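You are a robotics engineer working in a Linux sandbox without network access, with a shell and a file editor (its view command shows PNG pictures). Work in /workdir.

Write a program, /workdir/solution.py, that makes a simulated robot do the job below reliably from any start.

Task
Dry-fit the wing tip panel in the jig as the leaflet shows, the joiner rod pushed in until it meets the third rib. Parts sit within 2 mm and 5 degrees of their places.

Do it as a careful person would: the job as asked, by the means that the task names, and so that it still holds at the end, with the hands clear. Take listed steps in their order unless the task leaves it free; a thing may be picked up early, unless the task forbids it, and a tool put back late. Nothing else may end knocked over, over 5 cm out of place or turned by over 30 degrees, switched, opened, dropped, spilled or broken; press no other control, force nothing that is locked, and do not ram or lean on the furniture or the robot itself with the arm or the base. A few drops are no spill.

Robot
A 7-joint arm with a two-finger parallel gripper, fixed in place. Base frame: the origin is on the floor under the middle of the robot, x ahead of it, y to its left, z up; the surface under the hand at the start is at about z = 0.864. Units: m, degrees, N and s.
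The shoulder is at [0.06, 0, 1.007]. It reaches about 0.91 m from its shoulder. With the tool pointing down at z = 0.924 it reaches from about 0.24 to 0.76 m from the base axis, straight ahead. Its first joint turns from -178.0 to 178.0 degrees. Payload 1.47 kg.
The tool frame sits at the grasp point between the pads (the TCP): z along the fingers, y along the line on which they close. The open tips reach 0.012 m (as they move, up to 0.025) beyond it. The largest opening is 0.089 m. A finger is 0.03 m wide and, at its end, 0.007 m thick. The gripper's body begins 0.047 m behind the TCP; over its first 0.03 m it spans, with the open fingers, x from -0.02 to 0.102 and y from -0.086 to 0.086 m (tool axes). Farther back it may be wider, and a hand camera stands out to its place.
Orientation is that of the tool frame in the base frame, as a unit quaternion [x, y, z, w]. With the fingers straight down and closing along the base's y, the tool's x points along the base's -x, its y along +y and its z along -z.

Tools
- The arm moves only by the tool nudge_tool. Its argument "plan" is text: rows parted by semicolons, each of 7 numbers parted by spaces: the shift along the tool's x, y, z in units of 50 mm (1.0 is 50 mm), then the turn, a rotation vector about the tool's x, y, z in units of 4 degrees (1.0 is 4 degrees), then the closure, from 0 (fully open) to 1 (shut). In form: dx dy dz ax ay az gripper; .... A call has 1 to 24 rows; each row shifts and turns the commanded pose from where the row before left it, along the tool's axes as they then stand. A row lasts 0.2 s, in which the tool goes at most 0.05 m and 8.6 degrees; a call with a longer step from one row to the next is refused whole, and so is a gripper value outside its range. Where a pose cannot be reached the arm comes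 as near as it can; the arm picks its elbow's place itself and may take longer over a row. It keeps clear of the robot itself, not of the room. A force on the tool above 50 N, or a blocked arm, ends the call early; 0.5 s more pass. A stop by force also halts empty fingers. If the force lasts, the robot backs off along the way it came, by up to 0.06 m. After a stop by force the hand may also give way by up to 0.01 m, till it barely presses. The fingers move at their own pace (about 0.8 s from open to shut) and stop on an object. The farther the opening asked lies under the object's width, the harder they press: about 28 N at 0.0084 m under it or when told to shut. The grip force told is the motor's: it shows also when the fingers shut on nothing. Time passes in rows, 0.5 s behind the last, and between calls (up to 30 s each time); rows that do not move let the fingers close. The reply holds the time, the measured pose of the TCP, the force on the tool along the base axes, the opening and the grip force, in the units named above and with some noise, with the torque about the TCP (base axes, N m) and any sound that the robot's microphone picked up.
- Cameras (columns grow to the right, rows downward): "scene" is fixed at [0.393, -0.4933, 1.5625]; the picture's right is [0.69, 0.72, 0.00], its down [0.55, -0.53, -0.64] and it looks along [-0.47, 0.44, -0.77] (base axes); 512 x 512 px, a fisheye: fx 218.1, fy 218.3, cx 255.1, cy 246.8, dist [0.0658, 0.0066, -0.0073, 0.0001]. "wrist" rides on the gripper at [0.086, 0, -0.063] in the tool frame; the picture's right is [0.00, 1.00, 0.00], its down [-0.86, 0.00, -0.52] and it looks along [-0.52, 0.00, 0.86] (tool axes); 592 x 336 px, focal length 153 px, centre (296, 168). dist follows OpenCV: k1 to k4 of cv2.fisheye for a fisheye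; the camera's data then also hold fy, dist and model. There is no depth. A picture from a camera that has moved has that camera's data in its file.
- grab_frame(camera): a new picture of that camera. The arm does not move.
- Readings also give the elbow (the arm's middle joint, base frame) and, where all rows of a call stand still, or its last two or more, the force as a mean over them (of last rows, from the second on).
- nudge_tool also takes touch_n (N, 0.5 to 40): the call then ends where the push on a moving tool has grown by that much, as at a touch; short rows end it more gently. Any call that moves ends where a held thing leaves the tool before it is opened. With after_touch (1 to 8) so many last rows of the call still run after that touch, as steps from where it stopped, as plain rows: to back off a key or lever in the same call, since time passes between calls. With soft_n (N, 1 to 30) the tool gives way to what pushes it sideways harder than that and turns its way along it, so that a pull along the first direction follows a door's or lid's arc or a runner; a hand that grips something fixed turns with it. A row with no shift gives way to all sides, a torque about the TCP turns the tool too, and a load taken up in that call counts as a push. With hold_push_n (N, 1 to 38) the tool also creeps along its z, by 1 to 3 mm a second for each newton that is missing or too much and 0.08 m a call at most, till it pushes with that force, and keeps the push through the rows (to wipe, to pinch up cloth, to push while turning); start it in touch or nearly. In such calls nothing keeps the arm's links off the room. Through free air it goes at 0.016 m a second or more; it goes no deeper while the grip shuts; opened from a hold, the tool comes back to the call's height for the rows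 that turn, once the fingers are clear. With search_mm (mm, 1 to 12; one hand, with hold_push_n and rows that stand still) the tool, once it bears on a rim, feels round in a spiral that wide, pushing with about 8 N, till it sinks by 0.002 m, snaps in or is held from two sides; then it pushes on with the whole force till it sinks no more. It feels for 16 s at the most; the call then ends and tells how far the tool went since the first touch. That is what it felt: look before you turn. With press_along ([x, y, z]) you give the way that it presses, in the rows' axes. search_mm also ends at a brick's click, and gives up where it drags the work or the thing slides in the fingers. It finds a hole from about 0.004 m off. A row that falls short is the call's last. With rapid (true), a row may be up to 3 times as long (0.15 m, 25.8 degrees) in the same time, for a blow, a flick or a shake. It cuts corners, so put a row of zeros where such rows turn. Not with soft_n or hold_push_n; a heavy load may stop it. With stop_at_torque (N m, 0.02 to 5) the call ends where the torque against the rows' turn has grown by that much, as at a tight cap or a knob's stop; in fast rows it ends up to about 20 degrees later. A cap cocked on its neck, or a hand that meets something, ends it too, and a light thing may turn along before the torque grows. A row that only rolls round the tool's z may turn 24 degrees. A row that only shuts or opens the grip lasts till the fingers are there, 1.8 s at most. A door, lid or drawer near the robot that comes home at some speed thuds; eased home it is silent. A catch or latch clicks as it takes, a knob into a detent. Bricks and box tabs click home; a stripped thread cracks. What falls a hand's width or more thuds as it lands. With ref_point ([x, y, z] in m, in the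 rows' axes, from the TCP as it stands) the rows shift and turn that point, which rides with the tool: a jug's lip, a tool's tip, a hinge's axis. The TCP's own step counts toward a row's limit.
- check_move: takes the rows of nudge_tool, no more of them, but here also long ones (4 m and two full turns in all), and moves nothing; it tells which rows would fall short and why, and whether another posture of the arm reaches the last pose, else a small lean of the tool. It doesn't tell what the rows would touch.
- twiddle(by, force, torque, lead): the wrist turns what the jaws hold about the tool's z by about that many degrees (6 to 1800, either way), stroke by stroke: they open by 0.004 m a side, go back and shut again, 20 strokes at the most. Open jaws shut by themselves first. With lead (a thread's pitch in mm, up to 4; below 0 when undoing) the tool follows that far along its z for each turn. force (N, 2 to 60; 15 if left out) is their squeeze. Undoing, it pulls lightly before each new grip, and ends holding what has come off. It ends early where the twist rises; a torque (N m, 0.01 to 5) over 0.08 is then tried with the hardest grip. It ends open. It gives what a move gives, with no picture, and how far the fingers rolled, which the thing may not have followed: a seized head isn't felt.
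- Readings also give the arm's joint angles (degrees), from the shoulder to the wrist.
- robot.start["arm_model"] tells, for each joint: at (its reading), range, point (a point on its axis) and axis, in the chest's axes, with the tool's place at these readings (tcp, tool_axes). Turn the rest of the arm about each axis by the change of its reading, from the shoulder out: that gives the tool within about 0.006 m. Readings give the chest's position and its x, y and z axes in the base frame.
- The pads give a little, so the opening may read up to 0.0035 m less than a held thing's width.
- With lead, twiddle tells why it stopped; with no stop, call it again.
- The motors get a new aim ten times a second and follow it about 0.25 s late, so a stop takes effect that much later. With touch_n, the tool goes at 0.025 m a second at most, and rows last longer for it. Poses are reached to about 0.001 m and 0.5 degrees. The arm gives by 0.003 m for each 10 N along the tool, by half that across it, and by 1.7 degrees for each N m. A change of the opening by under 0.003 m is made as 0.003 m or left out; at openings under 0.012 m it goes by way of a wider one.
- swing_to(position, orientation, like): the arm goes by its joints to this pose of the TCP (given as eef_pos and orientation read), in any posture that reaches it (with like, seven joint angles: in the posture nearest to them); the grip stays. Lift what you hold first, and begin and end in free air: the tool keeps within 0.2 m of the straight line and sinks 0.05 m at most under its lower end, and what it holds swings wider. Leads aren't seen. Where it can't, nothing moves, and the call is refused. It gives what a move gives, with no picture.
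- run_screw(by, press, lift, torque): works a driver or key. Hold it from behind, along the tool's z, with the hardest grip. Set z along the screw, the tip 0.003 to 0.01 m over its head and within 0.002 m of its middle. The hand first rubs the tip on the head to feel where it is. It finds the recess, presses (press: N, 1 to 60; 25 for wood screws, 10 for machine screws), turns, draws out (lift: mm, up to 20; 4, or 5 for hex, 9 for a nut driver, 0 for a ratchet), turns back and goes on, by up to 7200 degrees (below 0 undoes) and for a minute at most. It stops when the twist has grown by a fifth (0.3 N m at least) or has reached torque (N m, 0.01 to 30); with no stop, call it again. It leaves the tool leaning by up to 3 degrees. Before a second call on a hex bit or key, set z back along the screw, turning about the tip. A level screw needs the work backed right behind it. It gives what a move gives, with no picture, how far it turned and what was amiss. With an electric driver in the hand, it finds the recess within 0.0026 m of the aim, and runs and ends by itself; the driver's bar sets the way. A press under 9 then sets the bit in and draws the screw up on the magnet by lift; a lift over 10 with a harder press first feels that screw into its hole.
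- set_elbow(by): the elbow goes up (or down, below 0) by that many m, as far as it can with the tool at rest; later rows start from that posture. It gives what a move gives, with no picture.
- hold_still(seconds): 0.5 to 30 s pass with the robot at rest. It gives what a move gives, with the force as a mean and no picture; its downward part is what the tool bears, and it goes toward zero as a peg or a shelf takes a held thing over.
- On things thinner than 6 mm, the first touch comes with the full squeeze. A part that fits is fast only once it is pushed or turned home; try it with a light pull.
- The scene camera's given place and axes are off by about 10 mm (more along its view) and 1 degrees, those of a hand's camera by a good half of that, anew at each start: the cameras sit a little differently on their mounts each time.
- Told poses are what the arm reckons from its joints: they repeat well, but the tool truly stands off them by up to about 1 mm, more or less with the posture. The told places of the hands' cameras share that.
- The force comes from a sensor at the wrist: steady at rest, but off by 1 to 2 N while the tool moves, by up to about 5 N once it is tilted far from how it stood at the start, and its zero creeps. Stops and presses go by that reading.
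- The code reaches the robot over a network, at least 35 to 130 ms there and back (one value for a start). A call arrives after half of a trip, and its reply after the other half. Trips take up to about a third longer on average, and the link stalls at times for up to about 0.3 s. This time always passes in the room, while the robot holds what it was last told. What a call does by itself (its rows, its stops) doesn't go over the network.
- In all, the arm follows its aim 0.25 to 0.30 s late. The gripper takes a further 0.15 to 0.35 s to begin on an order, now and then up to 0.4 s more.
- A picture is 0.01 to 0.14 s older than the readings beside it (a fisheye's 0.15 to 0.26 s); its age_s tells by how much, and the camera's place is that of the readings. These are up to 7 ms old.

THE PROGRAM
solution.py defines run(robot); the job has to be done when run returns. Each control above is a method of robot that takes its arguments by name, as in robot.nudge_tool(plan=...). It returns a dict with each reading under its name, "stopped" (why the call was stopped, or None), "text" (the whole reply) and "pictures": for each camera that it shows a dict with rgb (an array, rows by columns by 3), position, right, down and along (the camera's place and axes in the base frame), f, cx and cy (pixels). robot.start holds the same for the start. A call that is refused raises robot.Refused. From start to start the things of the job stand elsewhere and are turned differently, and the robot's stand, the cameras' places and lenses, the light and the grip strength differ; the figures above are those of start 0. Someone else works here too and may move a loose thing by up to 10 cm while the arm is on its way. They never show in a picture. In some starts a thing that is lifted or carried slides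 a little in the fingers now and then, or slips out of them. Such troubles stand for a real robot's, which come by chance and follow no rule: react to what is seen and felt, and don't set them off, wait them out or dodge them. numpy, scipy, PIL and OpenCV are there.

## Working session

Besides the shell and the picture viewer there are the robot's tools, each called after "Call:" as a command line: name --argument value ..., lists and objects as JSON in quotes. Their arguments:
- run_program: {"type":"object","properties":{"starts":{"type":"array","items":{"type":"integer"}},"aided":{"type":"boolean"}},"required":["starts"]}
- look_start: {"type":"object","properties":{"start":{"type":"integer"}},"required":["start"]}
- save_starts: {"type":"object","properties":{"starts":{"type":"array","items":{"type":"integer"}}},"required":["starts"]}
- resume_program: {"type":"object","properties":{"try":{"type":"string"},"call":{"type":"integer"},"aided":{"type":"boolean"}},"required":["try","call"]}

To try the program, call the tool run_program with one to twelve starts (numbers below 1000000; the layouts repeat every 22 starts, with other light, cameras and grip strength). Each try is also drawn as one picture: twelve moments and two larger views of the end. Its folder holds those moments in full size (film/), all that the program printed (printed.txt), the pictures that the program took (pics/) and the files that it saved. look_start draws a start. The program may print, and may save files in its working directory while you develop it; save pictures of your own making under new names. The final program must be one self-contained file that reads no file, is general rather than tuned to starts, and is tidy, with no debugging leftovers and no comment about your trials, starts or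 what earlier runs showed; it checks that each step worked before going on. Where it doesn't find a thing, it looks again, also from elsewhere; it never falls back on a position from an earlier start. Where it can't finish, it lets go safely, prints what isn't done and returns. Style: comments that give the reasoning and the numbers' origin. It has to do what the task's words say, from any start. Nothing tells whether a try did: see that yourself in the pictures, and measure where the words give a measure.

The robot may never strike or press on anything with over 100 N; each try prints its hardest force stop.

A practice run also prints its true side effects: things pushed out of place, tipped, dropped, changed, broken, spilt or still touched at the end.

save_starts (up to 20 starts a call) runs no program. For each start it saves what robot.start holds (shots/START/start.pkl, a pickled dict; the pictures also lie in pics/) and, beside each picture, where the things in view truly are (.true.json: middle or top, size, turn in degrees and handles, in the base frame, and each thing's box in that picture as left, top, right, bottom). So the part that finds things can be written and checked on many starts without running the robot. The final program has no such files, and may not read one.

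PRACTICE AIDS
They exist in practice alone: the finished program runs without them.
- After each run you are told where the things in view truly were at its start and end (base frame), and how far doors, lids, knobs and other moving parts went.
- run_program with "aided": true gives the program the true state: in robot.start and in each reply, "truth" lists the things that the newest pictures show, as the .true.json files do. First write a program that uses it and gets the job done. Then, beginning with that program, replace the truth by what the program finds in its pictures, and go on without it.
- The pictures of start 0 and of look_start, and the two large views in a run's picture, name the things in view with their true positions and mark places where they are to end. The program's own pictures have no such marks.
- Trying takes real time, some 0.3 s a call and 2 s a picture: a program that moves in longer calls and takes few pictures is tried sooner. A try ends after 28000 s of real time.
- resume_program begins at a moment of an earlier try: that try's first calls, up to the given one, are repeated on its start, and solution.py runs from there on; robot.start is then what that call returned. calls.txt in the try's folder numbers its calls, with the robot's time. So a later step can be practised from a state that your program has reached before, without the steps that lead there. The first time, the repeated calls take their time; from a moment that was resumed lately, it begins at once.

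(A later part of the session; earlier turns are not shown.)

```bash
cd /workdir && cat src/40_arm.py src/50_job.py
```

```text
# ---------------------------------------------------------------- moving

SHOULDER = np.array([60.0, 0.0])
FULL_OPENING = 88.8


def bearing(pose):
    """The direction from the shoulder to a pose."""
    x, y = pose[:2, 3] - SHOULDER
    return np.degrees(np.arctan2(y, x))


def wrist_turn(pose):
    """The hand's heading against the arm's; the last joint follows it, and ends at 175 degrees."""
    return wrap(angles(pose)[0] - bearing(pose))


def unwound(hand):
    """The same grip, turned the way round that leaves the wrist most room."""
    return min((hand, hand @ frame(yaw=180)), key=lambda hand: abs(wrist_turn(hand)))


def spare_reach(pose):
    """What is left of the arm's length. By the arm model, the wrist lies 272 mm behind the fingertips
    and 76 mm nearer the shoulder, and upper arm and forearm make 649 mm."""
    up = pose[:3, 2]
    out = pose[:3, 3] + 272 * up - [*SHOULDER, 1007]
    across = out - (out @ up) * up
    return 649 - norm(out - 76 * across / norm(across))


def leaning(pose, swivel=None, least=0):
    """The pose, tilted back as far as it takes to reach it: about the y axis of the swivel frame,
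    or else about the fingertips and straight toward the robot."""
    swivel = frame(*pose[:3, 3], bearing(pose)) if swivel is None else swivel
    for lean in range(least, 36):
        tilted = swivel @ frame(pitch=-lean) @ inv(swivel) @ pose
        if spare_reach(tilted) > 12:
            break
    return tilted


def above(pose, height):
    return frame(z=height) @ pose


class Arm:
    """Moves the hand frame. Rows count from the commanded pose, so that is kept as the aim."""

    def __init__(self, robot):
        self.robot = robot
        self.closure = 0.0
        self.hold(None)
        self.note(robot.start)
        self.aim = self.pose
        self.camera = Camera(robot.start["pictures"]["wrist"], self.pose)

    def note(self, reply):
        tool = np.eye(4)
        tool[:3, :3] = Rotation.from_quat(reply["orientation"]).as_matrix()
        tool[:3, 3] = 1000 * np.array(reply["eef_pos"])
        self.pose = tool @ inv(TOOL)
        self.opening = 1000 * reply["grip_width"]
        self.force = np.array(reply["contact_force"], float)
        self.torque = np.array(reply["torque"], float)
        self.reply = reply

    def fits(self, width):
        """Whether the fingers have shut on that width. The pads give by up to 0.6 mm, and the ribs differ by as much."""
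        return self.closure == 1 and abs(self.opening - width) < 1.5

    def hold(self, part, held=None):
        """From now on the fingers are watched. Held is the part's pose in the hand."""
        self.part, self.held, self.width = part, held, self.opening if part else None

    def check_hold(self):
        if self.part and not self.fits(self.width):
            # A part that has only turned between the pads stops them again; empty fingers run shut.
            part, held = self.part, self.held
            self.hold(None)
            self.grip(0)
            if self.fits(0):
                raise Dropped(part, self.pose @ held)
            self.hold(part, held)

    def look(self):
        picture = self.robot.grab_frame(camera="wrist")["pictures"]["wrist"]
        return View(self.camera, picture, self.pose, self.opening)

    def way_to(self, goal, stride):
        """Poses along the straight line. The wrist turns the way round that avoids its stop, and the
        lean is carried over apart from that turn, so that it keeps pointing at the robot."""
        start, end = (np.r_[pose[:3, 3], untwist(pose @ inv(level(pose)))[3:], angles(pose)[0]] for pose in (self.aim, goal))
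        end[6] = start[6] + wrap(bearing(goal) - bearing(self.aim)) + wrist_turn(goal) - wrist_turn(self.aim)
        count = int(max(norm(end[:3] - start[:3]) / stride, norm(end[3:] - start[3:]) / 8)) + 1
        return [twist(step[:6]) @ frame(yaw=step[6]) for step in np.linspace(start, end, count + 1)[1:]]

    def plan(self, poses):
        rows = []
        for before, after in zip([self.aim, *poses], poses):
            row = untwist(inv(before @ TOOL) @ after @ TOOL) / [50, 50, 50, 4, 4, 4]
            rows.append(" ".join(f"{value:.5f}" for value in (*row, self.closure)))
        return "; ".join(rows)

    def follow(self, poses, **options):
        """Runs through the poses, one row each. Tells why the robot stopped early, if it did."""
        for first in range(0, len(poses), 24):
            some = poses[first:first + 24]
            self.note(self.robot.nudge_tool(plan=self.plan(some), **options))
            if self.reply["stopped"]:
                # After a stop the commanded pose lies on the rows' line, as far along as the hand got.
                line = (before @ twist(share * untwist(inv(before) @ after))
                        for before, after in zip([self.aim, *some], some) for share in np.linspace(-0.5, 1, 25))
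                self.aim = min(line, key=lambda pose: norm(untwist(inv(pose) @ self.pose)))
                break
            self.aim = some[-1]
        self.check_hold()
        return self.reply["stopped"]

    def go(self, goal, stride=40):
        """A move through free air. What it misses by tells how far the aim had drifted."""
        for _ in range(2):
            stopped = self.follow(self.way_to(goal, stride))
            miss = untwist(inv(goal) @ self.pose)
            if not stopped and norm(miss[:3]) < 2.5 and norm(miss[3:]) < 1.5:
                return
            if stopped:
                break
            self.square_up()
        raise Trouble(f"the arm did not get through ({stopped or 'out of reach'})")

    def swing(self, goal, like=None):
        """A move by the joints, as a rule into the posture with the elbow up and the wrist unwound."""
        tool = goal @ TOOL
        like = like or [bearing(goal), 10, 0, 90, 0, 80, -wrist_turn(goal)]
        self.note(self.robot.swing_to(position=(tool[:3, 3] / 1000).tolist(), like=[float(angle) for angle in like],
                                      orientation=Rotation.from_matrix(tool[:3, :3]).as_quat().tolist()))
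        self.aim = self.pose if self.reply["stopped"] else goal
        self.check_hold()

    def square_up(self):
        """Each touch leaves some doubt about the commanded pose. A swing on the spot sets it anew."""
        self.swing(self.pose, self.reply["joint angles"])

    def rise(self, z, stride=40):
        if self.aim[2, 3] < z - 0.5:
            self.go(leaning(above(self.aim, z - self.aim[2, 3])), stride)

    def travel(self, goal, clear):
        """Up to a clear height, across and down; the way up is saved if the hand is over the goal already."""
        if norm((goal - self.aim)[:2, 3]) > 12 or norm(untwist(inv(goal) @ self.aim)[3:]) > 5:
            self.rise(clear)
        self.go(leaning(above(goal, max(min(clear, self.aim[2, 3]) - goal[2, 3], 0))))
        if self.aim[2, 3] > goal[2, 3] + 0.5 and self.feel(goal, 6, 20):
            raise Trouble("the hand met something on its way down")

    def feel(self, goal, force, stride=5):
        """Moves till the push has grown by that force; tells whether it met something."""
        return bool(self.follow(self.way_to(goal, stride), touch_n=force))

    def touch(self, goal, force, stride=3):
        """As feel, for a measurement: noise may stop the hand in the air, but hardly twice in one place."""
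        for _ in range(8):
            before = self.pose
            if not self.feel(goal, force, stride):
                return False
            if norm((self.pose - before)[:3, 3]) < 1:
                return True
        return False

    def set_opening(self, opening):
        self.closure = float(np.clip(1 - opening / FULL_OPENING, 0, 1))

    def grip(self, opening):
        """Works the fingers with the arm at rest."""
        self.set_opening(opening)
        self.follow([self.aim] * 3)


# ---------------------------------------------------------------- the job

class Job:
    def __init__(self, robot):
        self.arm = Arm(robot)
        self.first_view = View(self.arm.camera, robot.start["pictures"]["wrist"], self.arm.pose, self.arm.opening)
        self.jig = None
        self.bench = BENCH_Z
        self.white = None                # the plan's colour in this camera
        self.stands = {}                 # the stands' poses as last seen, by name
        self.waiting = list(PARTS)       # parts that are still on their stands
        self.fitted = []                 # bodies in the jig's frame

    def jig_candidates(self):
        """White patches of the plan's size, from where the arm starts and then from all round."""
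        arm, view = self.arm, self.first_view
        for turn in (0, 0, 50, -100, 150, -200):
            if view is None:
                arm.swing(frame(*SHOULDER, BENCH_Z + 300, bearing(self.first_view.hand) + turn) @ frame(400))
                view = arm.look()
            plane = Map(view, [*SHOULDER, BENCH_Z + BOARD], 900)
            for contrast, pose in plane.patches(paper_white(plane.rgb), 330, 190, count=2):
                if contrast > 0.35 and norm(pose[:2, 3] - SHOULDER) < 750:
                    yield pose
            view = None

    def find_jig(self):
        arm = self.arm
        for rough in self.jig_candidates():
            arm.swing(frame(*rough[:2, 3], rough[2, 3] + 200, bearing(rough)) @ frame(-50))
            view = arm.look()
            plane = Map(view, rough[:3, 3], 330)
            rough = plane.patches(paper_white(plane.rgb), 330, 190)[0][1]
            # The blocks on the plan tell the root end from the tip.
            seen = max((self.spot_jig(view, rough @ frame(yaw=yaw), 3) for yaw in (0, 180)), key=lambda f: f.support)
            if seen.support > 0.55:
                return view, seen.pose
        raise Trouble("the jig is nowhere to be seen")

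    def spot_jig(self, view, rough, turn):
        """Till it is measured, the camera may stand up to 15 mm off its told place, so the search is wide."""
        pose, _ = comb([view], rough, alone(JIG), (24, 24, 15, 0, 0, turn), (2, 2, 3, 1, 1, 1.5))
        return fit([view], pose, alone(JIG), (5, 5, 5, 1, 1, 1), reaches=(3, 2, 1.5, 1.25))

    def survey(self):
        """Finds the jig, feels its height and measures the camera on it."""
        arm = self.arm
        view, rough = self.find_jig()
        views, seen = [view], [rough]
        rough = level(rough, BENCH_Z + BOARD)
        arm.set_opening(0)
        # Turning the hand shows where the camera stands, and moving it along the jig which way it faces.
        for x, y, z, yaw in ((0, -10, 70, 0), (-90, -20, 70, 90), (0, -10, 70, 180), (110, -20, 70, 90), (50, 0, 25, 90)):
            arm.go(leaning(rough @ frame(x, y, z, yaw)))
            view = arm.look()
            found = self.spot_jig(view, seen[-1], 1)
            print('   jig', six(inv(seen[-1]) @ found.pose), found.support)  #D
            if found.support > 0.5:
                views.append(view)
                seen.append(found.pose)
        if len(views) < 5:
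            raise Trouble("the jig was lost from sight")
        if not arm.touch(rough @ frame(50, 0, -12, 90), 1.5):
            raise Trouble("the fingertips did not meet the plan")
        height = arm.pose[2, 3] + tip_height(arm.opening)
        self.jig = level(calibrate(arm.camera, views, seen, height))
        print('   survey', six(self.jig), untwist(inv(arm.camera.told) @ arm.camera.mount))  #D
        self.bench = height - BOARD
        self.white = np.median(Map(views[0], self.jig[:3, 3], 60).rgb, axis=(0, 1))
        arm.rise(height + 60)
        arm.square_up()

    # ------------------------------------------------------------ finding the parts

    def load(self, stand):
        """A stand with the parts that are still on it."""
        bodies = [Body(part.shape, part.stored) for part in self.waiting if part.stand is stand]
        return bodies + (alone(stand.shape) if stand.shape else [])

    def spot(self, view, stand):
        """The poses at which a view seems to show that stand, the best first."""
        plane = Map(view, [*view.eye[:2, 3], self.bench + stand.height], 350)
        likeness = (stand_blue if stand.shape else balsa_pale)(plane.rgb / self.white)
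        known = [(self.jig, (330, 190))] + [(self.stands[other.name], other.extent) for other in STANDS
                                            if other is not stand and other.name in self.stands]
        for pose, extent in known:
            likeness *= np.any(np.abs(carry(inv(pose), plane.points)[..., :2]) > np.divide(extent, 2), axis=-1)
        found = []
        for contrast, patch in plane.patches(likeness, *stand.patch):
            for yaw in stand.yaws if contrast > 0.12 else ():
                rough = level(patch, self.bench) @ frame(yaw=yaw)
                pose, _ = comb([view], rough, self.load(stand), (36, 30, 0, 0, 0, 12), 2)
                found.append(fit([view], pose, self.load(stand), (4, 4, 0.3, 0.1, 0.1, 3), reaches=(3, 2, 1.5, 1.25)))
        return [seen.pose for seen in sorted(found, key=lambda seen: -seen.support) if seen.support > 0.68]

    def sightings(self, stand):
        """Where a stand may be: where it was seen last, then whatever shows from places round the jig."""
        arm = self.arm
        spots = [self.jig @ frame(x, y) for x, y in
                 ((0, -190), (270, -90), (-270, -130), (-330, -20), (-150, -220), (150, -220), (250, 40), (-430, -130))]
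        if stand.name in self.stands:
            yield self.stands[stand.name]
            spots.insert(0, self.stands.pop(stand.name))
        for spot in spots:
            arm.set_opening(FULL_OPENING)
            arm.travel(leaning(frame(*spot[:2, 3], self.bench + 170, bearing(spot)) @ frame(-50)), self.bench + CLEAR)
            yield from self.spot(arm.look(), stand)[:2]

    def grip_on(self, part, pose):
        """The hand's pose on a part. The rod is taken by its nearer end. The tip block may lie any way
        round and far off; it is then taken low, with the camera outward, to be set down again nearer."""
        if part is JOINER_ROD:
            return leaning(max((pose @ frame(yaw=yaw) @ part.grip for yaw in (0, 180)), key=spare_reach))
        grip = pose @ part.grip
        if part is BLOCK and (spare_reach(grip) < 12 or abs(wrist_turn(grip)) > 150):
            grip = unwound(pose @ frame(0, -10, 14, 90))
        return leaning(grip)

    def which_way(self, rough):
        """Seen along its length the block looks much the same from either end, so it is looked at from the side."""
        arm = self.arm
        arm.set_opening(0)
        arm.travel(leaning(unwound(above(rough, CLEAR))), self.bench + CLEAR)
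        view, block = arm.look(), alone(TIP_BLOCK)
        ways = (comb([view], rough @ turn, block, (9, 12, 0, 0, 0, 4), 1.5)[0] for turn in (frame(), frame(0, -7, 0, 180)))
        return max((fit([view], way, block, (3, 3, 1, 0.2, 0.2, 2)) for way in ways), key=lambda seen: seen.support)

    def visit(self, part):
        """Brings the hand over a part's place on its stand. Gives the view from there and the stand's pose in it."""
        arm, load = self.arm, self.load(part.stand)
        for rough in self.sightings(part.stand):
            if part is BLOCK:
                seen = self.which_way(rough)
                print('   flips', seen.support)  #D
                if seen.support < 0.55:
                    continue
                rough = level(seen.pose, rough[2, 3])
            arm.set_opening(part.width + part.play)
            arm.travel(leaning(above(self.grip_on(part, rough @ part.stored), 45)), self.bench + CLEAR)
            view = arm.look()
            # The search spans more than the 28 mm from slot to slot, by which the holder is easily mistaken.
            pose, _ = comb([view], rough, load, (36, 8, 0, 0, 0, 3), 1)
            stand = fit([view], pose, load, (3, 3, 1, 0.2, 0.2, 1))
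            print(part.name, 'stand', six(inv(rough) @ stand.pose), stand.support)  #D
            if stand.support > 0.6:
                self.stands[part.stand.name] = level(stand.pose, rough[2, 3])
                return view, stand.pose
        raise Trouble(f"the {part.stand.name} is nowhere to be seen")

    def in_place(self, views, part, stand):
        """A part as it lies in its place on a stand. It has little play there, except along its length."""
        core = core_of(part.shape)
        body = [Body(part.shape, inv(core))]
        others = placed(stand, [body for body in self.load(part.stand) if body.pose is not part.stored])
        pose, _ = comb(views, stand @ part.stored @ core, body, (10, 1, 0, 0, 0, 0), 0.5, others)
        seen = fit(views, pose, body, (1, 1, 0.3, 0.2, 0.3, 0.5), others)
        print('   part', six(inv(stand @ part.stored @ core) @ seen.pose), seen.support)  #D
        return Fit(level(seen.pose @ inv(core)), seen.support)

    def sort_ribs(self):
        """The ribs in the order of their stations: the two bored ones, which are dark, come first."""
        view, holder = self.visit(HELD_RIBS[1])
        # Green over red on a rib's back is 0.7 for the dark plywood and 0.8 for balsa, in light or shade.
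        back = np.linspace([0, 30, 19], [0, 60, 10.2], 20)
        colours = [np.median(sample(view.image, view.pixels(carry(holder @ rib.stored, back))[None])[0], axis=0) / self.white
                   for rib in HELD_RIBS]
        order = np.argsort([green / red for red, green, _ in colours])
        return [HELD_RIBS[slot] for slot in (*sorted(order[:2]), *sorted(order[2:]))]

    # ------------------------------------------------------------ taking and letting go

    def close_on(self, grip, opening, beyond=0):
        """Comes down to a grip with the fingers that far apart, and shuts them unless something is in the way."""
        arm = self.arm
        arm.set_opening(opening)
        arm.travel(leaning(above(grip, 28)), self.bench + CLEAR)
        if not arm.feel(above(grip, -beyond), 3) or arm.pose[2, 3] < grip[2, 3] + 2 + beyond:
            arm.grip(0)
        print('   grip', arm.opening, arm.force, six(inv(grip) @ arm.pose))  #D

    def lift(self, part, held):
        arm = self.arm
        arm.hold(part, held)
        arm.go(leaning(above(arm.aim, 25)), 8)
        arm.rise(self.bench + CLEAR)

    def take(self, part, pose):
        """Takes a part that lies at that pose and lifts it clear. Tells whether the fingers got it."""
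        arm = self.arm
        grip = self.grip_on(part, pose)
        if part is JOINER_ROD and (inv(pose) @ grip)[0, 3] > 0:
            pose = pose @ frame(yaw=180)
        self.close_on(grip, part.width + part.play)
        if not arm.fits(part.width):
            self.release(part.width + part.play)
            return False
        # The jaws centre the part and square it; its place along and between them stays as it lay.
        hold = inv(pose) @ arm.pose
        square = frame(yaw=90 * round(angles(hold)[0] / 90))
        hold = inv(square) @ hold
        self.waiting = [other for other in self.waiting if other is not part]
        self.lift(part, inv(square @ frame(hold[0, 3], 0, hold[2, 3], pitch=angles(hold)[1])))
        return True

    def pick(self, part):
        """Fetches a part from its stand. If it is not seen there, or the fingers miss it, it is searched for."""
        for attempt in range(4):
            try:
                view, stand = self.visit(part)
            except Trouble:
                if part is BLOCK:
                    raise
                # The stand may not have been recognised because the part is gone from it.
                self.waiting = [other for other in self.waiting if other is not part]
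                view, stand = self.visit(part)
            seen = self.in_place([view], part, stand)
            if self.take(part, seen.pose if seen.support > 0.4 and attempt % 2 == 0 else self.recover(part, seen.pose)):
                return
        raise Trouble(f"the fingers did not get hold of the {part.name}")

    def release(self, opening):
        self.arm.hold(None)
        self.arm.grip(opening)
        self.withdraw()

    def withdraw(self):
        arm = self.arm
        arm.follow(arm.way_to(above(arm.aim, 25), 10))
        arm.square_up()
        arm.rise(self.bench + CLEAR)
```

```bash
cd /workdir && cat src/55_recover.py
```

```text
    # ------------------------------------------------------------ bringing back what has strayed

    def surroundings(self):
        """All that is known to stand on the bench."""
        bodies = placed(self.jig, alone(JIG + BUILDING_BOARD) + self.fitted)
        for stand in STANDS:
            if stand.name in self.stands:
                bodies += placed(self.stands[stand.name], self.load(stand))
        return bodies

    def look_over(self, line):
        """Three views that step across a line toward the jig. They keep away from the shelves beyond the tip end
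        of the bench, and from the leaflet's ledge."""
        arm, views = self.arm, []
        arm.set_opening(0)
        for aside in np.copysign([0, 40, 80], (inv(line) @ self.jig)[1, 3]):
            spot = self.jig @ frame(*np.clip(carry(inv(self.jig) @ line, [0, aside, 0])[:2], (-480, -280), (390, 60)))
            arm.travel(leaning(frame(*spot[:2, 3], self.bench + 85, bearing(spot)) @ frame(-40)), self.bench + CLEAR)
            views.append(arm.look())
        return views

    def covered(self, points):
        """Which of these points would meet something on their way straight down from above."""
        met = np.zeros(len(points), bool)
        for body in self.surroundings():
            for prism in body.shape:
                met |= prism.blocks(carry(inv(body.pose), points), np.tile(body.pose[2, :3], (len(points), 1)))
        return met

    def could_rest(self, part, pose):
        """Whether a part could lie like that: not sunk in the bench, and with its middle between the places where it
        bears on something. The pictures tell its place to about 3 mm."""
        points, aside = carry(pose, points_on(part.shape)), level(pose @ core_of(part.shape))[:3, 1]
        borne = points[:, 2] < self.bench + 4
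        for step in (-3, 0, 3):
            borne |= self.covered(points + step * aside - [0, 0, 4])
        if not borne.any() or points[:, 2].min() < self.bench - 3.5:
            return False
        footing = cv2.convexHull(points[borne, :2].astype(np.float32))
        return cv2.pointPolygonTest(footing, points[:, :2].mean(axis=0).tolist(), True) > -1.5

    def back_in_place(self, views, part):
        """The part as it is seen in its place. What has dropped on its stand may have shifted that, too."""
        stand, load = part.stand, self.load(part.stand)
        rough, _ = comb(views, self.stands[stand.name], load, (8, 8, 0, 0, 0, 4), 1, most=120)
        seen = fit(views, rough, load, (2, 2, 0.5, 0.1, 0.1, 1))
        print('   stand', six(inv(self.stands[stand.name]) @ seen.pose), seen.support)  #D
        if seen.support < 0.55:
            return seen
        self.stands[stand.name] = level(seen.pose, self.bench)
        return self.in_place(views, part, seen.pose)

    def search(self, part, pose):
        """Finds a part that was last at that pose. A find counts for less if it is far from there, or if nothing
        known would hold it up. A clear one scores 0.33 or more; a fainter one is taken when all looks are spent."""
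        core = core_of(part.shape)
        last = level(pose @ core)
        lines = [last @ frame(*move) for move in ((0, 0), (0, 0, 0, 180), (0, 90), (0, -90), (0, 0, 0, 90), (0, 0, 0, -90))]
        lines.insert(1, self.stands[part.stand.name] @ part.stored @ core)
        best, score = None, 0.22
        while lines:
            line = lines.pop(0)
            views = self.look_over(line)
            if part.stand.shape and (seen := self.back_in_place(views, part)).support > 0.6:
                return seen.pose
            known, before = self.surroundings(), score
            for view in views:
                view.overlook(known)
            over_jig = np.all(np.abs((inv(self.jig) @ line)[:2, 3]) < (165, 80))
            for first in range(3):
                for found, clear in seek(views[first:] + views[:first], level(line, self.bench + BOARD * over_jig), part.shape, known):
                    clear *= 1 - 0.25 * ramp(norm((found @ core - last)[:2, 3]), 30, 120)
                    clear *= 1 if self.could_rest(part, found) else 0.6
                    if clear > score:
                        best, score = found, clear
                print('   seek', six(inv(self.jig) @ (pose if best is None else best) @ core), score)  #D
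                if score > 0.45:
                    break
            if best is not None and norm(untwist(inv(line) @ level(best @ core))[[1, 5]]) < 30:
                if score > 0.33:
                    return best
            elif score > before:
                lines.insert(0, level(best @ core))              # a second look, from right over it
        if best is None:
            raise Trouble(f"the {part.name} is nowhere to be seen")
        return best

    def hindrance(self, hand, opening):
        """How much stands in the fingers' way as they come down to that pose and shut. What they would merely
        come to rest on in the last 2.5 mm does not count."""
        profile = [(y, 0) for y in np.arange(8.4, -opening / 2, -2.8)] + [(11.2, 7), (14, 7), (16.8, 20), (19.6, 30)]
        return self.covered(carry(hand, [(x, side * (opening / 2 + y), z + 2.5) for x in np.linspace(-16.5, 16.5, 12)
                                         for side in (1, -1) for y, z in profile])).sum()

    def roomiest_grip(self, part, pose, line):
        """The hand's pose and opening across a part that lies along that line, where the fingers find most room.
        A rib's round nose would slip out of them, so they keep off that end."""
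        points, grips = carry(inv(line) @ pose, points_on(part.shape)), []
        reach = np.copysign(size_of(part.shape)[0] / 2 - 5, (inv(line) @ pose @ core_of(part.shape))[0, 0])
        for play, depth, x in product((12, 8), (14, 7), sorted(reach * np.linspace(-0.5, 1, 19), key=abs)):
            section = points[np.abs(points[:, 0] - x) < 16]
            low, high = section.min(axis=0), section.max(axis=0)
            z = max(low[2] - 0.7, high[2] - depth, self.bench + 0.7 - line[2, 3])
            grips.append((leaning(unwound(line @ frame(x, (low[1] + high[1]) / 2, z))), high[1] - low[1] + play))
        return min(grips, key=lambda grip: self.hindrance(*grip))

    def pin_down(self, part, line):
        """Sets the shut fingertips on the middle of a part that lies on its side. Tells how much higher it is than it seemed."""
        arm = self.arm
        hands = (leaning(unwound(line @ frame(0, y, size_of(part.shape)[1] / 2 - tip_height(0)))) for y in (0, 4, -4, 8, -8))
        hand = min(hands, key=lambda hand: self.hindrance(hand, 0))
        arm.set_opening(0)
        arm.travel(leaning(above(hand, 15)), self.bench + CLEAR)
        arm.touch(above(hand, -8), 1.5)
        print('   pinned', six(inv(hand) @ arm.pose), arm.force)  #D
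        return arm.pose[2, 3] - hand[2, 3]

    def drag_clear(self, part, pose, line):
        """Draws the pinned part to where the fingers find room beside it, if they do not as it lies. Gives the shift.
        The part follows the fingertips for about two thirds of their way."""
        arm = self.arm

        def crowding(move):
            shift, stroke = (line @ frame(*share * move) @ inv(line) for share in (1, 1.4))
            return (self.hindrance(*self.roomiest_grip(part, shift @ pose, shift @ line)) + self.hindrance(stroke @ arm.pose, 0)
                    + self.covered(carry(above(shift @ pose, 2.5), points_on(part.shape))).sum())

        moves = np.array(list(product((0, 15, -15, 30, -30), (0, 6, -6, 12, -12))))
        move = min(sorted(moves, key=norm), key=crowding)
        if move.any():
            arm.follow(arm.way_to(line @ frame(*1.4 * move) @ inv(line) @ arm.aim, 3), hold_push_n=3)
            print('   drag', move, crowding(move), six(inv(line) @ arm.pose), arm.force, arm.reply['stopped'])  #D
        self.withdraw()
        return move

    def set_down(self, goal, held, moves=()):
        """Brings the frame that the hand holds down to the goal and lets go."""
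        arm = self.arm
        arm.travel(above(goal, 20) @ inv(held), self.bench + CLEAR)
        self.seat(goal, held, moves, 3, beyond=5)
        self.release(arm.opening + 9)

    def stow(self):
        """Sets the held part down in its place on its stand, and gives that place. The tip block's is from then on
        the floor of the emptied rib holder, which is free and within easy reach."""
        arm, part = self.arm, self.arm.part
        if part is BLOCK:
            rests = (self.stands[RIBS.name] @ frame(0, -6, 7.7, yaw) for yaw in (90, -90))
            self.stands[BARE.name] = max(rests, key=lambda pose: (inv(self.jig) @ pose @ inv(arm.held))[0, 0])
        goal = self.stands[part.stand.name] @ part.stored
        if part.shape in (SPAR, TOP_SPAR, DOWEL, ROD):           # these are the same either way round
            goal = min((goal, goal @ frame(yaw=180)), key=lambda goal: abs(wrist_turn(goal @ inv(arm.held))))
        core = core_of(part.shape)
        self.set_down(goal @ core, arm.held @ core, [1.5 * ACROSS, ROUND, 2.5 * ACROSS])
        self.waiting.append(part)
        return goal

    def prop_rib(self):
        """Leans a rib that is held by its edges on the board's front edge, and pushes its foot toward the board,
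        which raises it. Gives a frame on that edge, with y pointing over the board, and the rib's pose."""
        arm, core, slope = self.arm, core_of(RIB), 35
        # The fingertips' plane runs through the edge. The lower finger, 7.5 mm thick, all but touches the bench as
        # it opens, so that the foot cannot skid away.
        opening = arm.opening + 6
        down = (BOARD - 0.5) / np.sin(np.radians(slope)) - 7.5 - opening / 2
        crown_up = frame(yaw=0 if arm.held[1, 2] > 0 else 180)
        lying = crown_up @ arm.held @ core
        letting_go = frame(roll=slope) @ frame(-lying[0, 3], -down) @ crown_up
        # The fingers push with their narrow side, which is flat all the way up, and pass over the stick rest's floor.
        pushing = frame(0, -42, 4 - BOARD, 90)

        def crowding(edge):
            return (self.hindrance(edge @ letting_go, opening) + self.hindrance(edge @ pushing, 0)
                    + self.hindrance(edge @ frame(0, -2, 0.7), 14)
                    + self.covered(carry(above(edge @ letting_go @ arm.held, 2), points_on(RIB))).sum())

        edge = min((self.jig @ frame(x, FRONT_EDGE) for x in sorted(range(-90, 91, 5), key=abs)), key=crowding)
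        arm.travel(above(edge @ letting_go, 15), self.bench + CLEAR)
        arm.feel(edge @ letting_go, 2, 3)
        print('   prop', six(inv(self.jig) @ edge), crowding(edge), bool(arm.reply['stopped']), six(inv(edge @ letting_go) @ arm.pose), arm.force)  #D
        self.release(opening)

        arm.set_opening(0)
        arm.travel(leaning(unwound(edge @ pushing)), self.bench + CLEAR)
        # The push takes up to 5 N, and ends with the rib leaning by 15 degrees.
        arm.feel(edge @ frame(0, 20.2) @ inv(edge) @ arm.aim, 12, 3)
        print('   pushed', bool(arm.reply['stopped']), six(inv(edge) @ arm.pose), arm.force)  #D
        arm.follow([edge @ frame(0, -3) @ inv(edge) @ arm.aim])
        self.withdraw()
        return edge, edge @ frame(0, -2, 13.5 - BOARD, 180 * round(angles(lying)[0] / 180)) @ inv(core)

    def prop_spar(self):
        """Lays the spar, which is held by its edges, on the clamps, clear of the root post. Between two of them one finger
        pushes it back till its foot tips onto the plan, and the other then pushes the foot in. Gives as prop_rib does."""
        arm, held = self.arm, self.arm.held @ core_of(SPAR)
        edge = self.jig @ frame(35, SPAR_Y + 11, 8.8, 180)
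        lying = (edge @ frame(0, 3, 1.5, roll=-90) @ frame(yaw=yaw) for yaw in (0, 180))
        self.set_down(max(lying, key=lambda goal: (goal @ inv(held))[2, 2]), held)
        arm.set_opening(30)
        arm.travel(leaning(unwound(edge @ frame(0, 3, -8))), self.bench + CLEAR)
        arm.grip(21)
        start = arm.aim
        for y in (-6.5, 2, -1):
            arm.feel(edge @ frame(0, y) @ inv(edge) @ start, 12, 2)
            print('   pushed', bool(arm.reply['stopped']), six(inv(edge) @ arm.pose), arm.force)  #D
        return edge, edge @ frame(0, -2, -8.8)

    def take_by_faces(self, part):
        """Changes from a grip on the edges of a rib or the spar to one on its faces. Tells where the part was left."""
        edge, pose = self.prop_rib() if part.shape is RIB else self.prop_spar()
        self.close_on(leaning(unwound(edge @ frame(0, -2, 0.7 if part.shape is RIB else -4))), 16)
        if self.arm.fits(part.width):
            self.lift(part, inv(self.arm.pose) @ pose)
        else:
            self.release(16)
        return pose

    def stand_up(self, line, side):
        """Stands the tip block up from its side. The hand takes it leaning 18 degrees one way and ends leaning 40
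        the other, which is past the 47 degrees at which the block tips onto its underside."""
        arm, (_, thickness, height), core = self.arm, size_of(TIP_BLOCK), core_of(TIP_BLOCK)
        # One fingertip meets the crown low down, and the other pad the far upper edge, 30 mm from it.
        grip = unwound(line @ frame(-20 * side, -height / 2, 6.5 - thickness / 2, roll=18) @ frame(0, 15))
        self.close_on(grip, 40)
        if not 25 < arm.opening < 33:
            self.release(40)
            return
        hinge = inv(grip) @ line @ frame(0, height / 2, -thickness / 2)
        goal = self.stands[RIBS.name] @ frame(0, 8, 7.7, 180)
        arm.hold(BLOCK, inv(grip) @ line @ inv(core))
        arm.go(above(arm.aim, 12), 8)
        arm.go(above(goal, 12) @ frame(roll=-58) @ inv(hinge))
        arm.feel(above(goal, -6) @ frame(roll=-58) @ inv(hinge), 2, 3)
        print('   hinge', six(inv(goal) @ arm.pose @ hinge))  #D
        arm.hold(None)
        arm.grip(38)
        arm.follow(arm.way_to(arm.aim @ frame(z=30), 3))
        self.withdraw()

    def bring_back(self, part, pose):
        """The next move that brings a strayed part nearer to its place. Tells about where it lies then."""
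        arm, core = self.arm, core_of(part.shape)
        yaw, pitch, roll = angles(pose @ core)
        upright = frame(*(pose @ core)[:3, 3], yaw, pitch)
        # The line runs along the part, in the sense that has a fallen part's top on its right.
        side = 1 if roll > 0 else -1
        line = upright @ frame(yaw=90 - 90 * side)
        if part is BLOCK:
            # A fallen tip block is first laid on the floor of the emptied rib holder, and turned up there.
            bed = self.stands[RIBS.name] @ frame(0, -6, 7.7 + part.width / 2, 180)
            print('   off the bed', six(inv(bed) @ line), roll)  #D
            if abs(roll) > 75 and np.all(np.abs(untwist(inv(bed) @ line)[[0, 1, 2, 5]]) < (30, 8, 4, 10)):
                self.stand_up(level(line), side)
                return pose
        line, flat = level(line), abs(roll) > 70
        if flat:
            # The pictures tell its height and roll too roughly for a grip on 3 mm of edge.
            higher = self.pin_down(part, line)
            pose, line = above(frame(*line[:3, 3], yaw, pitch, 90 * side) @ inv(core), higher), above(line, higher)
            move = self.drag_clear(part, pose, line) if abs(higher) < 6 else np.zeros(2)
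            if move.any() or abs(higher) >= 6:
                return line @ frame(*move) @ inv(line) @ pose
        grip, opening = self.roomiest_grip(part, pose, line)
        print('   grab', six(inv(line) @ grip), opening, self.hindrance(grip, opening))  #D
        self.close_on(grip, opening, 0 if flat else 2.5)
        if arm.closure < 1 or arm.opening < (6 if flat else 1.5):
            self.release(opening)
            return pose
        # The jaws centre the part, and so make its place between them as it was seen.
        grip = above(grip, arm.pose[2, 3] - grip[2, 3])
        if part is BLOCK:
            self.lift(part, inv(grip) @ pose)
            self.set_down(bed, inv(grip) @ line)
            return bed @ inv(line) @ pose
        if part.shape in (RIB, SPAR) and not arm.fits(part.width):
            self.lift(part, inv(grip) @ pose)
            pose = self.take_by_faces(part)
        else:
            self.lift(part, inv(grip) @ upright @ inv(core))
        return self.stow() if arm.part else pose

    def recover(self, part, pose):
        """Brings a part that has dropped or been moved back onto its stand. Gives its pose there."""
        core, length = core_of(part.shape), size_of(part.shape)[0]
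        for _ in range(8):
            self.waiting = [other for other in self.waiting if other is not part]
            pose = self.search(part, pose)
            if part is BLOCK:
                self.stands[BARE.name] = level(pose)
            ends = carry(inv(self.stands[part.stand.name] @ part.stored @ core) @ pose @ core, np.outer((1, -1), (length / 2, 0, 0)))
            if pose[2, 2] > 0.97 and np.all(np.abs(ends) < (length / 2 + 11, 2.5, 2.5)):
                self.waiting.append(part)
                return level(pose)
            try:
                pose = self.bring_back(part, pose)
            except Dropped as drop:
                pose = drop.pose
        raise Trouble(f"the {part.name} could not be brought back")
```

```bash
cd /workdir && cat src/60_fit.py src/70_run.py
```

```text
    # ------------------------------------------------------------ setting parts into the jig

    def present(self, place, height):
        """Holds the part over its place and measures how it lies in the hand. Gives the view from there and the jig
        as that view has it: the arm's small errors change with its posture, and cancel within one picture."""
        arm, shape = self.arm, self.arm.part.shape
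        arm.travel(leaning(above(self.jig @ place, height) @ inv(arm.held)), self.bench + CLEAR)
        view = arm.look()
        seen = fit([view], view.hand, [Body(shape, arm.held)], (1, 0.4, 0.4, 0.3, 0.4, 0.3))
        arm.held = inv(view.hand) @ seen.pose @ arm.held
        others = [Body(shape, view.hand @ arm.held), *placed(self.jig, self.fitted)]
        jig = fit([view], self.jig, alone(JIG), (1, 1, 0.5, 0.1, 0.1, 0.3), others).pose
        print('   in hand', untwist(inv(view.hand) @ seen.pose), seen.support, arm.opening, 'jig', untwist(inv(self.jig) @ jig))  #D
        return view, level(jig, self.jig[2, 3])

    def sweep(self, about, move):
        """Bears lightly on what is in the way and slides to and fro, so that an edge drops into its gap.
        Move is a shift and turn in the frame about; the slide ends where the gap's wall stops it."""
        arm = self.arm
        start = above(arm.aim, -1)
        arm.follow([start])
        arm.follow([about @ twist(share * move) @ inv(about) @ start for share in (0.5, 1, 0.5, 0, -0.5, -1, -0.5, 0)], touch_n=4)
        print('      sweep', move, bool(arm.reply['stopped']), about[:3, :3].T @ arm.force)  #D

    def seat(self, goal, held, moves, within, probe=(0, 0, 0), tilt=frame(), beyond=2):
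        """Lowers a frame that the hand holds to its goal. Where it stops short, it is swept by one of the moves
        after the other, till the probe point is within that height of its place. Gives the height that is left."""
        arm = self.arm
        for move in (*moves, None):
            arm.feel(goal @ level(inv(goal) @ arm.aim @ held, -beyond) @ tilt @ inv(held), 2, 3)
            height = carry(inv(goal) @ arm.pose @ held, probe)[2] - probe[2]
            print('    down', bool(arm.reply['stopped']), round(height, 1), untwist(inv(goal) @ arm.pose @ held), goal[:3, :3].T @ arm.force)  #D
            if height < within or move is None:
                return height
            self.sweep(goal, move)

    def press(self, point, moves):
        """Feels with the shut fingertips how far a part's top stands over that point of the jig. A part that stands
        proud is rubbed to and fro, so that it slides off whatever it rides on. The hand leans, so only the
        tips' edge on the robot's side bears."""
        arm, spot = self.arm, self.jig @ frame(*point)
        hand = leaning(spot @ frame(0, 7, -tip_height(0), 180), spot @ frame(yaw=90), least=12)
        arm.set_opening(0)
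        arm.travel(leaning(above(hand, 14)), self.bench + CLEAR)
        print('   press', point)  #D
        height = self.seat(spot, inv(hand) @ spot, moves, 1, beyond=4)
        self.withdraw()
        return height

    # Each put_ method brings the held part to its place and tells whether it went in far enough to be let go.

    def put_spar(self, place):
        arm = self.arm
        goal = self.present(place, 30)[1] @ place
        # The root post is taller than the stop at the tip, so the spar can be run up to it first.
        arm.go(goal @ frame(3, 0, 30) @ inv(arm.held))
        arm.feel(goal @ frame(3, 0, 17) @ inv(arm.held), 2)
        arm.feel(goal @ frame(-4, 0, 17) @ inv(arm.held), 1.5)
        print('    post', untwist(inv(goal) @ arm.pose @ arm.held))  #D
        arm.follow([goal @ frame((inv(goal) @ arm.pose @ arm.held)[0, 3] + 0.6, 0, 17) @ inv(arm.held)])
        return self.seat(goal, arm.held, [2 * ALONG, 2 * ACROSS, 3 * ALONG, 3 * ACROSS], 3) < 5.5

    def put_edge(self, place):
        arm = self.arm
        # Front edge first: tilted like that it comes down behind the front guides with its tail still high.
        tilt = frame(0, -11.5, 2.2, roll=7) @ frame(0, 13)
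        jig = self.present(place @ tilt, 12)[1]
        arm.go(above(jig @ place @ tilt, 10) @ inv(arm.held))
        height = self.seat(jig @ place @ level(tilt), arm.held, [2.5 * ALONG] * 2, 1, tilt=frame(roll=7))
        arm.feel(jig @ frame(0, -5) @ inv(jig) @ arm.aim, 4)
        print('    guides', untwist(inv(jig @ place @ level(tilt)) @ arm.pose @ arm.held), jig[:3, :3].T @ arm.force)  #D
        return height < 8

    def put_rib(self, place):
        arm, station = self.arm, place[0, 3]
        view, jig = self.present(place, 26)
        # Spar and trailing edge have some play, so the rib is aimed at slot and notch as they lie.
        others = [Body(RIB, view.hand @ arm.held), Body(JIG, jig), *placed(jig, self.fitted[2:])]
        spar, edge = (fit([view], jig @ body.pose, alone(body.shape), (0.6, 0.3, 0.2, 0.2, 0.05, 0.15), others)
                      for body in self.fitted[:2])
        slot, notch = carry(inv(jig) @ spar.pose, [station, 0, 0]), carry(inv(jig) @ edge.pose, [station, -10, 0])
        print('   slot', slot - [station, SPAR_Y, 0], spar.support, 'notch', notch - [station, 62.3, 0], edge.support)  #D
        goal = jig @ frame(*slot[:2], 0, -np.degrees(np.arctan2(*(notch - slot)[:2])))
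        held = arm.held @ frame(0, SPAR_Y - RIB_Y)
        # The tail is kept up till the slot is on the spar: dragged to and fro it would tip the trailing edge over.
        raised = frame(roll=2.5)
        arm.go(above(goal, 24) @ raised @ inv(held))
        if self.seat(goal, held, [2 * ACROSS, 2 * ALONG, 3 * ACROSS, 3 * ALONG], 5.5, tilt=raised) >= 5.5:
            return False
        self.seat(goal, held, [1.5 * ROUND, 2.5 * ROUND], 5, probe=(0, 97, 0))
        return True

    def put_block(self, place):
        arm = self.arm
        goal = self.present(frame(2) @ place, 34)[1] @ place @ frame(0, SPAR_Y - RIB_Y)
        held = arm.held @ frame(0, SPAR_Y - RIB_Y)
        # It passes the last rib's crown at a distance, and closes up to it over the spar.
        arm.go(goal @ frame(2, 0, 34) @ inv(held))
        arm.feel(goal @ frame(2, 0, 23) @ inv(held), 2)
        arm.feel(goal @ frame(0, 0, 21) @ inv(held), 2)
        # One finger comes down on that rib, which leaves the block to slide the rest of the way.
        rest = 27 - inv(held)[2, 3]
        height = self.seat(goal, held, [2 * ACROSS, 1.5 * ALONG, 3 * ACROSS, 1.5 * ROUND, 2.5 * ALONG], rest + 1.2)
        arm.follow([above(arm.aim, 1)])
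        return height < 14

    def put_stick(self, place):
        arm = self.arm
        goal = self.present(place, 22)[1] @ place
        arm.go(above(goal, 14) @ inv(arm.held))
        return self.seat(goal, arm.held, [2 * ACROSS, 2.5 * ALONG, ROUND, 3 * ACROSS], 2) < 4

    def thread(self, tip, face, lever):
        """Feeds the rod's tip through the bore in the rib with that face, pecking round its rim if need be.
        For that the rod swivels about a point that far behind the face. Tells whether it got through."""
        arm = self.arm
        line = arm.aim @ tip @ frame(face - (inv(self.jig) @ arm.aim @ tip)[0, 3])
        for peck in range(30):
            y, z = 0.45 * np.sqrt(peck) * np.array([np.cos(2.4 * peck), np.sin(2.4 * peck)])      # a sunflower's spiral
            aside = line @ frame(-lever) @ frame(yaw=np.degrees(y / lever), pitch=-np.degrees(z / lever)) @ frame(lever)
            arm.follow(arm.way_to(aside @ frame(-3) @ inv(tip), 5))
            arm.feel(aside @ frame(7) @ inv(tip), 1.5)
            print('    peck', round(y, 1), round(z, 1), six(inv(self.jig) @ arm.pose @ tip) - [face, 0, 0, 0, 0, 0], self.jig[:3, :3].T @ arm.force)  #D
            if (inv(self.jig) @ arm.pose @ tip)[0, 3] > face + 4:
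                self.ease()
                return True
        return False

    def ease(self):
        """The ribs are loose, and a rod that is fed too high lifts them. So it is let down onto the bore's floor."""
        self.arm.feel(above(self.arm.aim, -3), 1, 1)
        print('    eased', bool(self.arm.reply['stopped']), six(inv(self.jig) @ self.arm.pose), self.jig[:3, :3].T @ self.arm.force)  #D

    def shift_along(self, distance):
        """The aim, moved along the jig toward the tip."""
        return self.jig @ frame(distance) @ inv(self.jig) @ self.arm.aim

    def put_rod(self, place):
        """Feeds the rod through the two bored ribs, as far as the hand can go beside the root post."""
        arm, jig = self.arm, self.jig
        # The rod is round, so the hand can lean about it to reach the far end of the jig.
        high = jig @ frame(-136, BORE[0], 25)
        tip = inv(leaning(high @ inv(arm.held @ frame(65)), high @ frame(yaw=90))) @ high
        arm.travel(high @ inv(tip), self.bench + CLEAR)
        # The camera cannot tell how high the tip is in the hand; a touch on the plan can.
        touched = arm.touch(above(high, -28) @ inv(tip), 1.2, 2)
        error = (inv(jig) @ arm.pose @ tip)[2, 3] - 5
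        print('    plan', touched, error, jig[:3, :3].T @ arm.force)  #D
        if touched and error < 9:
            tip = tip @ frame(z=-error)
            arm.go(jig @ frame(-136, *BORE) @ inv(tip), 5)
            if self.thread(tip, STATIONS[0] - 1.5, 128):
                arm.feel(arm.aim @ tip @ frame(40) @ inv(tip), 3)
                self.ease()
                if self.thread(tip, STATIONS[1] - 1.5, 50):
                    arm.feel(self.shift_along(-180 - (inv(jig) @ arm.pose)[0, 3]), 3)
                    print('    fed', six(inv(jig) @ arm.pose @ tip), jig[:3, :3].T @ arm.force)  #D
                    return True
        arm.follow(arm.way_to(self.shift_along(-136 - (inv(jig) @ arm.pose @ tip)[0, 3]), 3))
        return False

    def push_rod(self, place):
        """Pushes the rod home with the side of the shut fingers. Gives how far its end stands out beyond its place."""
        arm, end = self.arm, self.jig @ place @ frame(-65)
        pusher = leaning(end @ frame(-52, 4, -6), end @ frame(-52, 0, 0, 90))
        arm.grip(0)
        arm.travel(pusher, self.bench + CLEAR)
        for force in (3, 6):
            arm.touch(end @ frame(42) @ inv(end) @ pusher, force, 5)
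            # With the rod against the third rib, the finger's middle reads 14.1 mm from the place of the rod's end.
            proud = -(inv(end) @ arm.pose)[0, 3] - 14.1
            print('    pushed', proud, self.jig[:3, :3].T @ arm.force)  #D
            if proud < 1.2:
                break
        arm.go(self.shift_along(-12), 10)
        self.withdraw()
        return proud

    # ------------------------------------------------------------ the steps

    def fetch(self, part):
        """If the tip block could not be taken by its crown where it lay, it is set down and taken afresh."""
        self.pick(part)
        if part is BLOCK and norm(untwist(self.arm.held @ BLOCK.grip)) > 4:
            self.stow()
            self.pick(part)

    def insert(self, step):
        """Puts the held part in and lets go. A part that does not go in gets a second try, and is then
        taken back for a fresh grip: let go too high it would fall over."""
        for _ in range(2):
            if step.put(self, step.place):
                self.release(step.part.width + step.part.play)
                return True
            print('    GAVE UP')  #D
            self.withdraw()
        self.stow()
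        return False

    def standing_out(self, step):
        """By how much the part is felt to stand out of its place, at each of its marks. Pressing drives it home."""
        heights = [self.press(*mark) for mark in step.marks] or [self.push_rod(step.place)]
        print('   heights', np.round(heights, 1))  #D
        return np.array(heights)

    def install(self, step):
        """Fetches a part, puts it in and feels whether it is home. One that is not is taken out and put in again."""
        part, place, proud = step.part, self.jig @ step.place, None
        for _ in range(6):
            try:
                if proud is None:
                    self.fetch(part)
                elif part is JOINER_ROD and min(proud) > 0:
                    break                # lifting it would pull the ribs out
                elif min(proud) < -3 or not self.take(part, above(place, np.mean(proud))):
                    self.recover(part, place)
                    self.fetch(part)
                proud = self.standing_out(step) if self.insert(step) else None
            except Dropped as drop:
                print('DROPPED', drop)  #D
                self.withdraw()
                self.recover(part, drop.pose)
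                proud = None
            if proud is not None and is_home(proud):
                self.fitted.append(Body(part.shape, step.place))
                return
        raise Trouble(f"the {part.name} does not go into its place")

    def let_go(self):
        """Ends safely: what the hand holds goes back onto its stand, or else is set down where it is."""
        arm = self.arm
        try:
            self.withdraw()
            if arm.part:
                self.stow()
        except (Trouble, arm.robot.Refused):
            if arm.part:
                arm.hold(None)
                arm.feel(above(arm.aim, self.bench - arm.aim[2, 3]), 2)
                self.release(arm.opening + 9)


def is_home(proud):
    """Seated parts read from 1.7 mm low to 0.3 mm high, and what rides on something reads 3 mm or more."""
    return -3 < min(proud) and max(proud) < 1.5


# A step of the leaflet: the part, its place in the jig, how it is put in, and the marks at which it is pressed.
# A mark is a point on the part's top and the ways to rub it there.
Step = namedtuple("Step", "part place put marks")


def both_ends(y, z, *moves):
    return [((x, y, z), moves) for x in (-100, 100)]


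def leaflet(job):
    """The steps in their order. Which rib goes where is told when their turn comes."""
    yield Step(MAIN_SPAR, frame(0, SPAR_Y), Job.put_spar, both_ends(-39.5, 17.4, 2 * ALONG))
    yield Step(EDGE, frame(0, 72.2), Job.put_edge, both_ends(75, 3.7, 2.5 * ACROSS, 2.5 * ALONG))
    for rib, x in zip(job.sort_ribs(), STATIONS):
        yield Step(rib, frame(x, RIB_Y), Job.put_rib, [((x, 45, 11.7), [1.5 * ALONG, 2.5 * ALONG]), ((x, -28, 26.9), [ACROSS])])
    yield Step(BLOCK, frame(137.3, RIB_Y), Job.put_block,
               [((145, -28, 26.9), [2 * ALONG, 2 * ROUND, 2 * ACROSS]), ((145, 45, 11.7), [1.5 * ALONG])])
    yield Step(NOSE, frame(-10.5, -74, 13.5), Job.put_stick, both_ends(-78, 15.6, 2 * ACROSS, 2 * ALONG))
    yield Step(CAP, frame(-10.5, SPAR_Y, 21), Job.put_stick, both_ends(-40, 26.6, 2 * ACROSS, 2 * ALONG))
    yield Step(JOINER_ROD, frame(STATIONS[2] - 1.5 - 65, *BORE), Job.put_rod, [])


def run(robot):
    job, done = Job(robot), []
    try:
        job.survey()
        for step in leaflet(job):
            job.install(step)
            done.append(step)
        # Feeding the rod may have lifted the root end, so what lies there is pressed down once more.
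        for step in done[1:4] + done[-3:-1]:
            if not is_home([job.press(*step.marks[0])]):
                raise Trouble(f"the {step.part.name} has come out of its place")
        print("The panel is dry-fitted, with the joiner rod against the third rib.")
    except (Trouble, robot.Refused) as trouble:
        left = [part.name for part in PARTS if not any(step.part is part for step in done)]
        print(f"Not done: {trouble}. Not fitted: {', '.join(left) or 'nothing'}.")
        try:
            job.let_go()
        except (Trouble, robot.Refused) as trouble:
            print(f"The hand could not be brought clear: {trouble}.")
```

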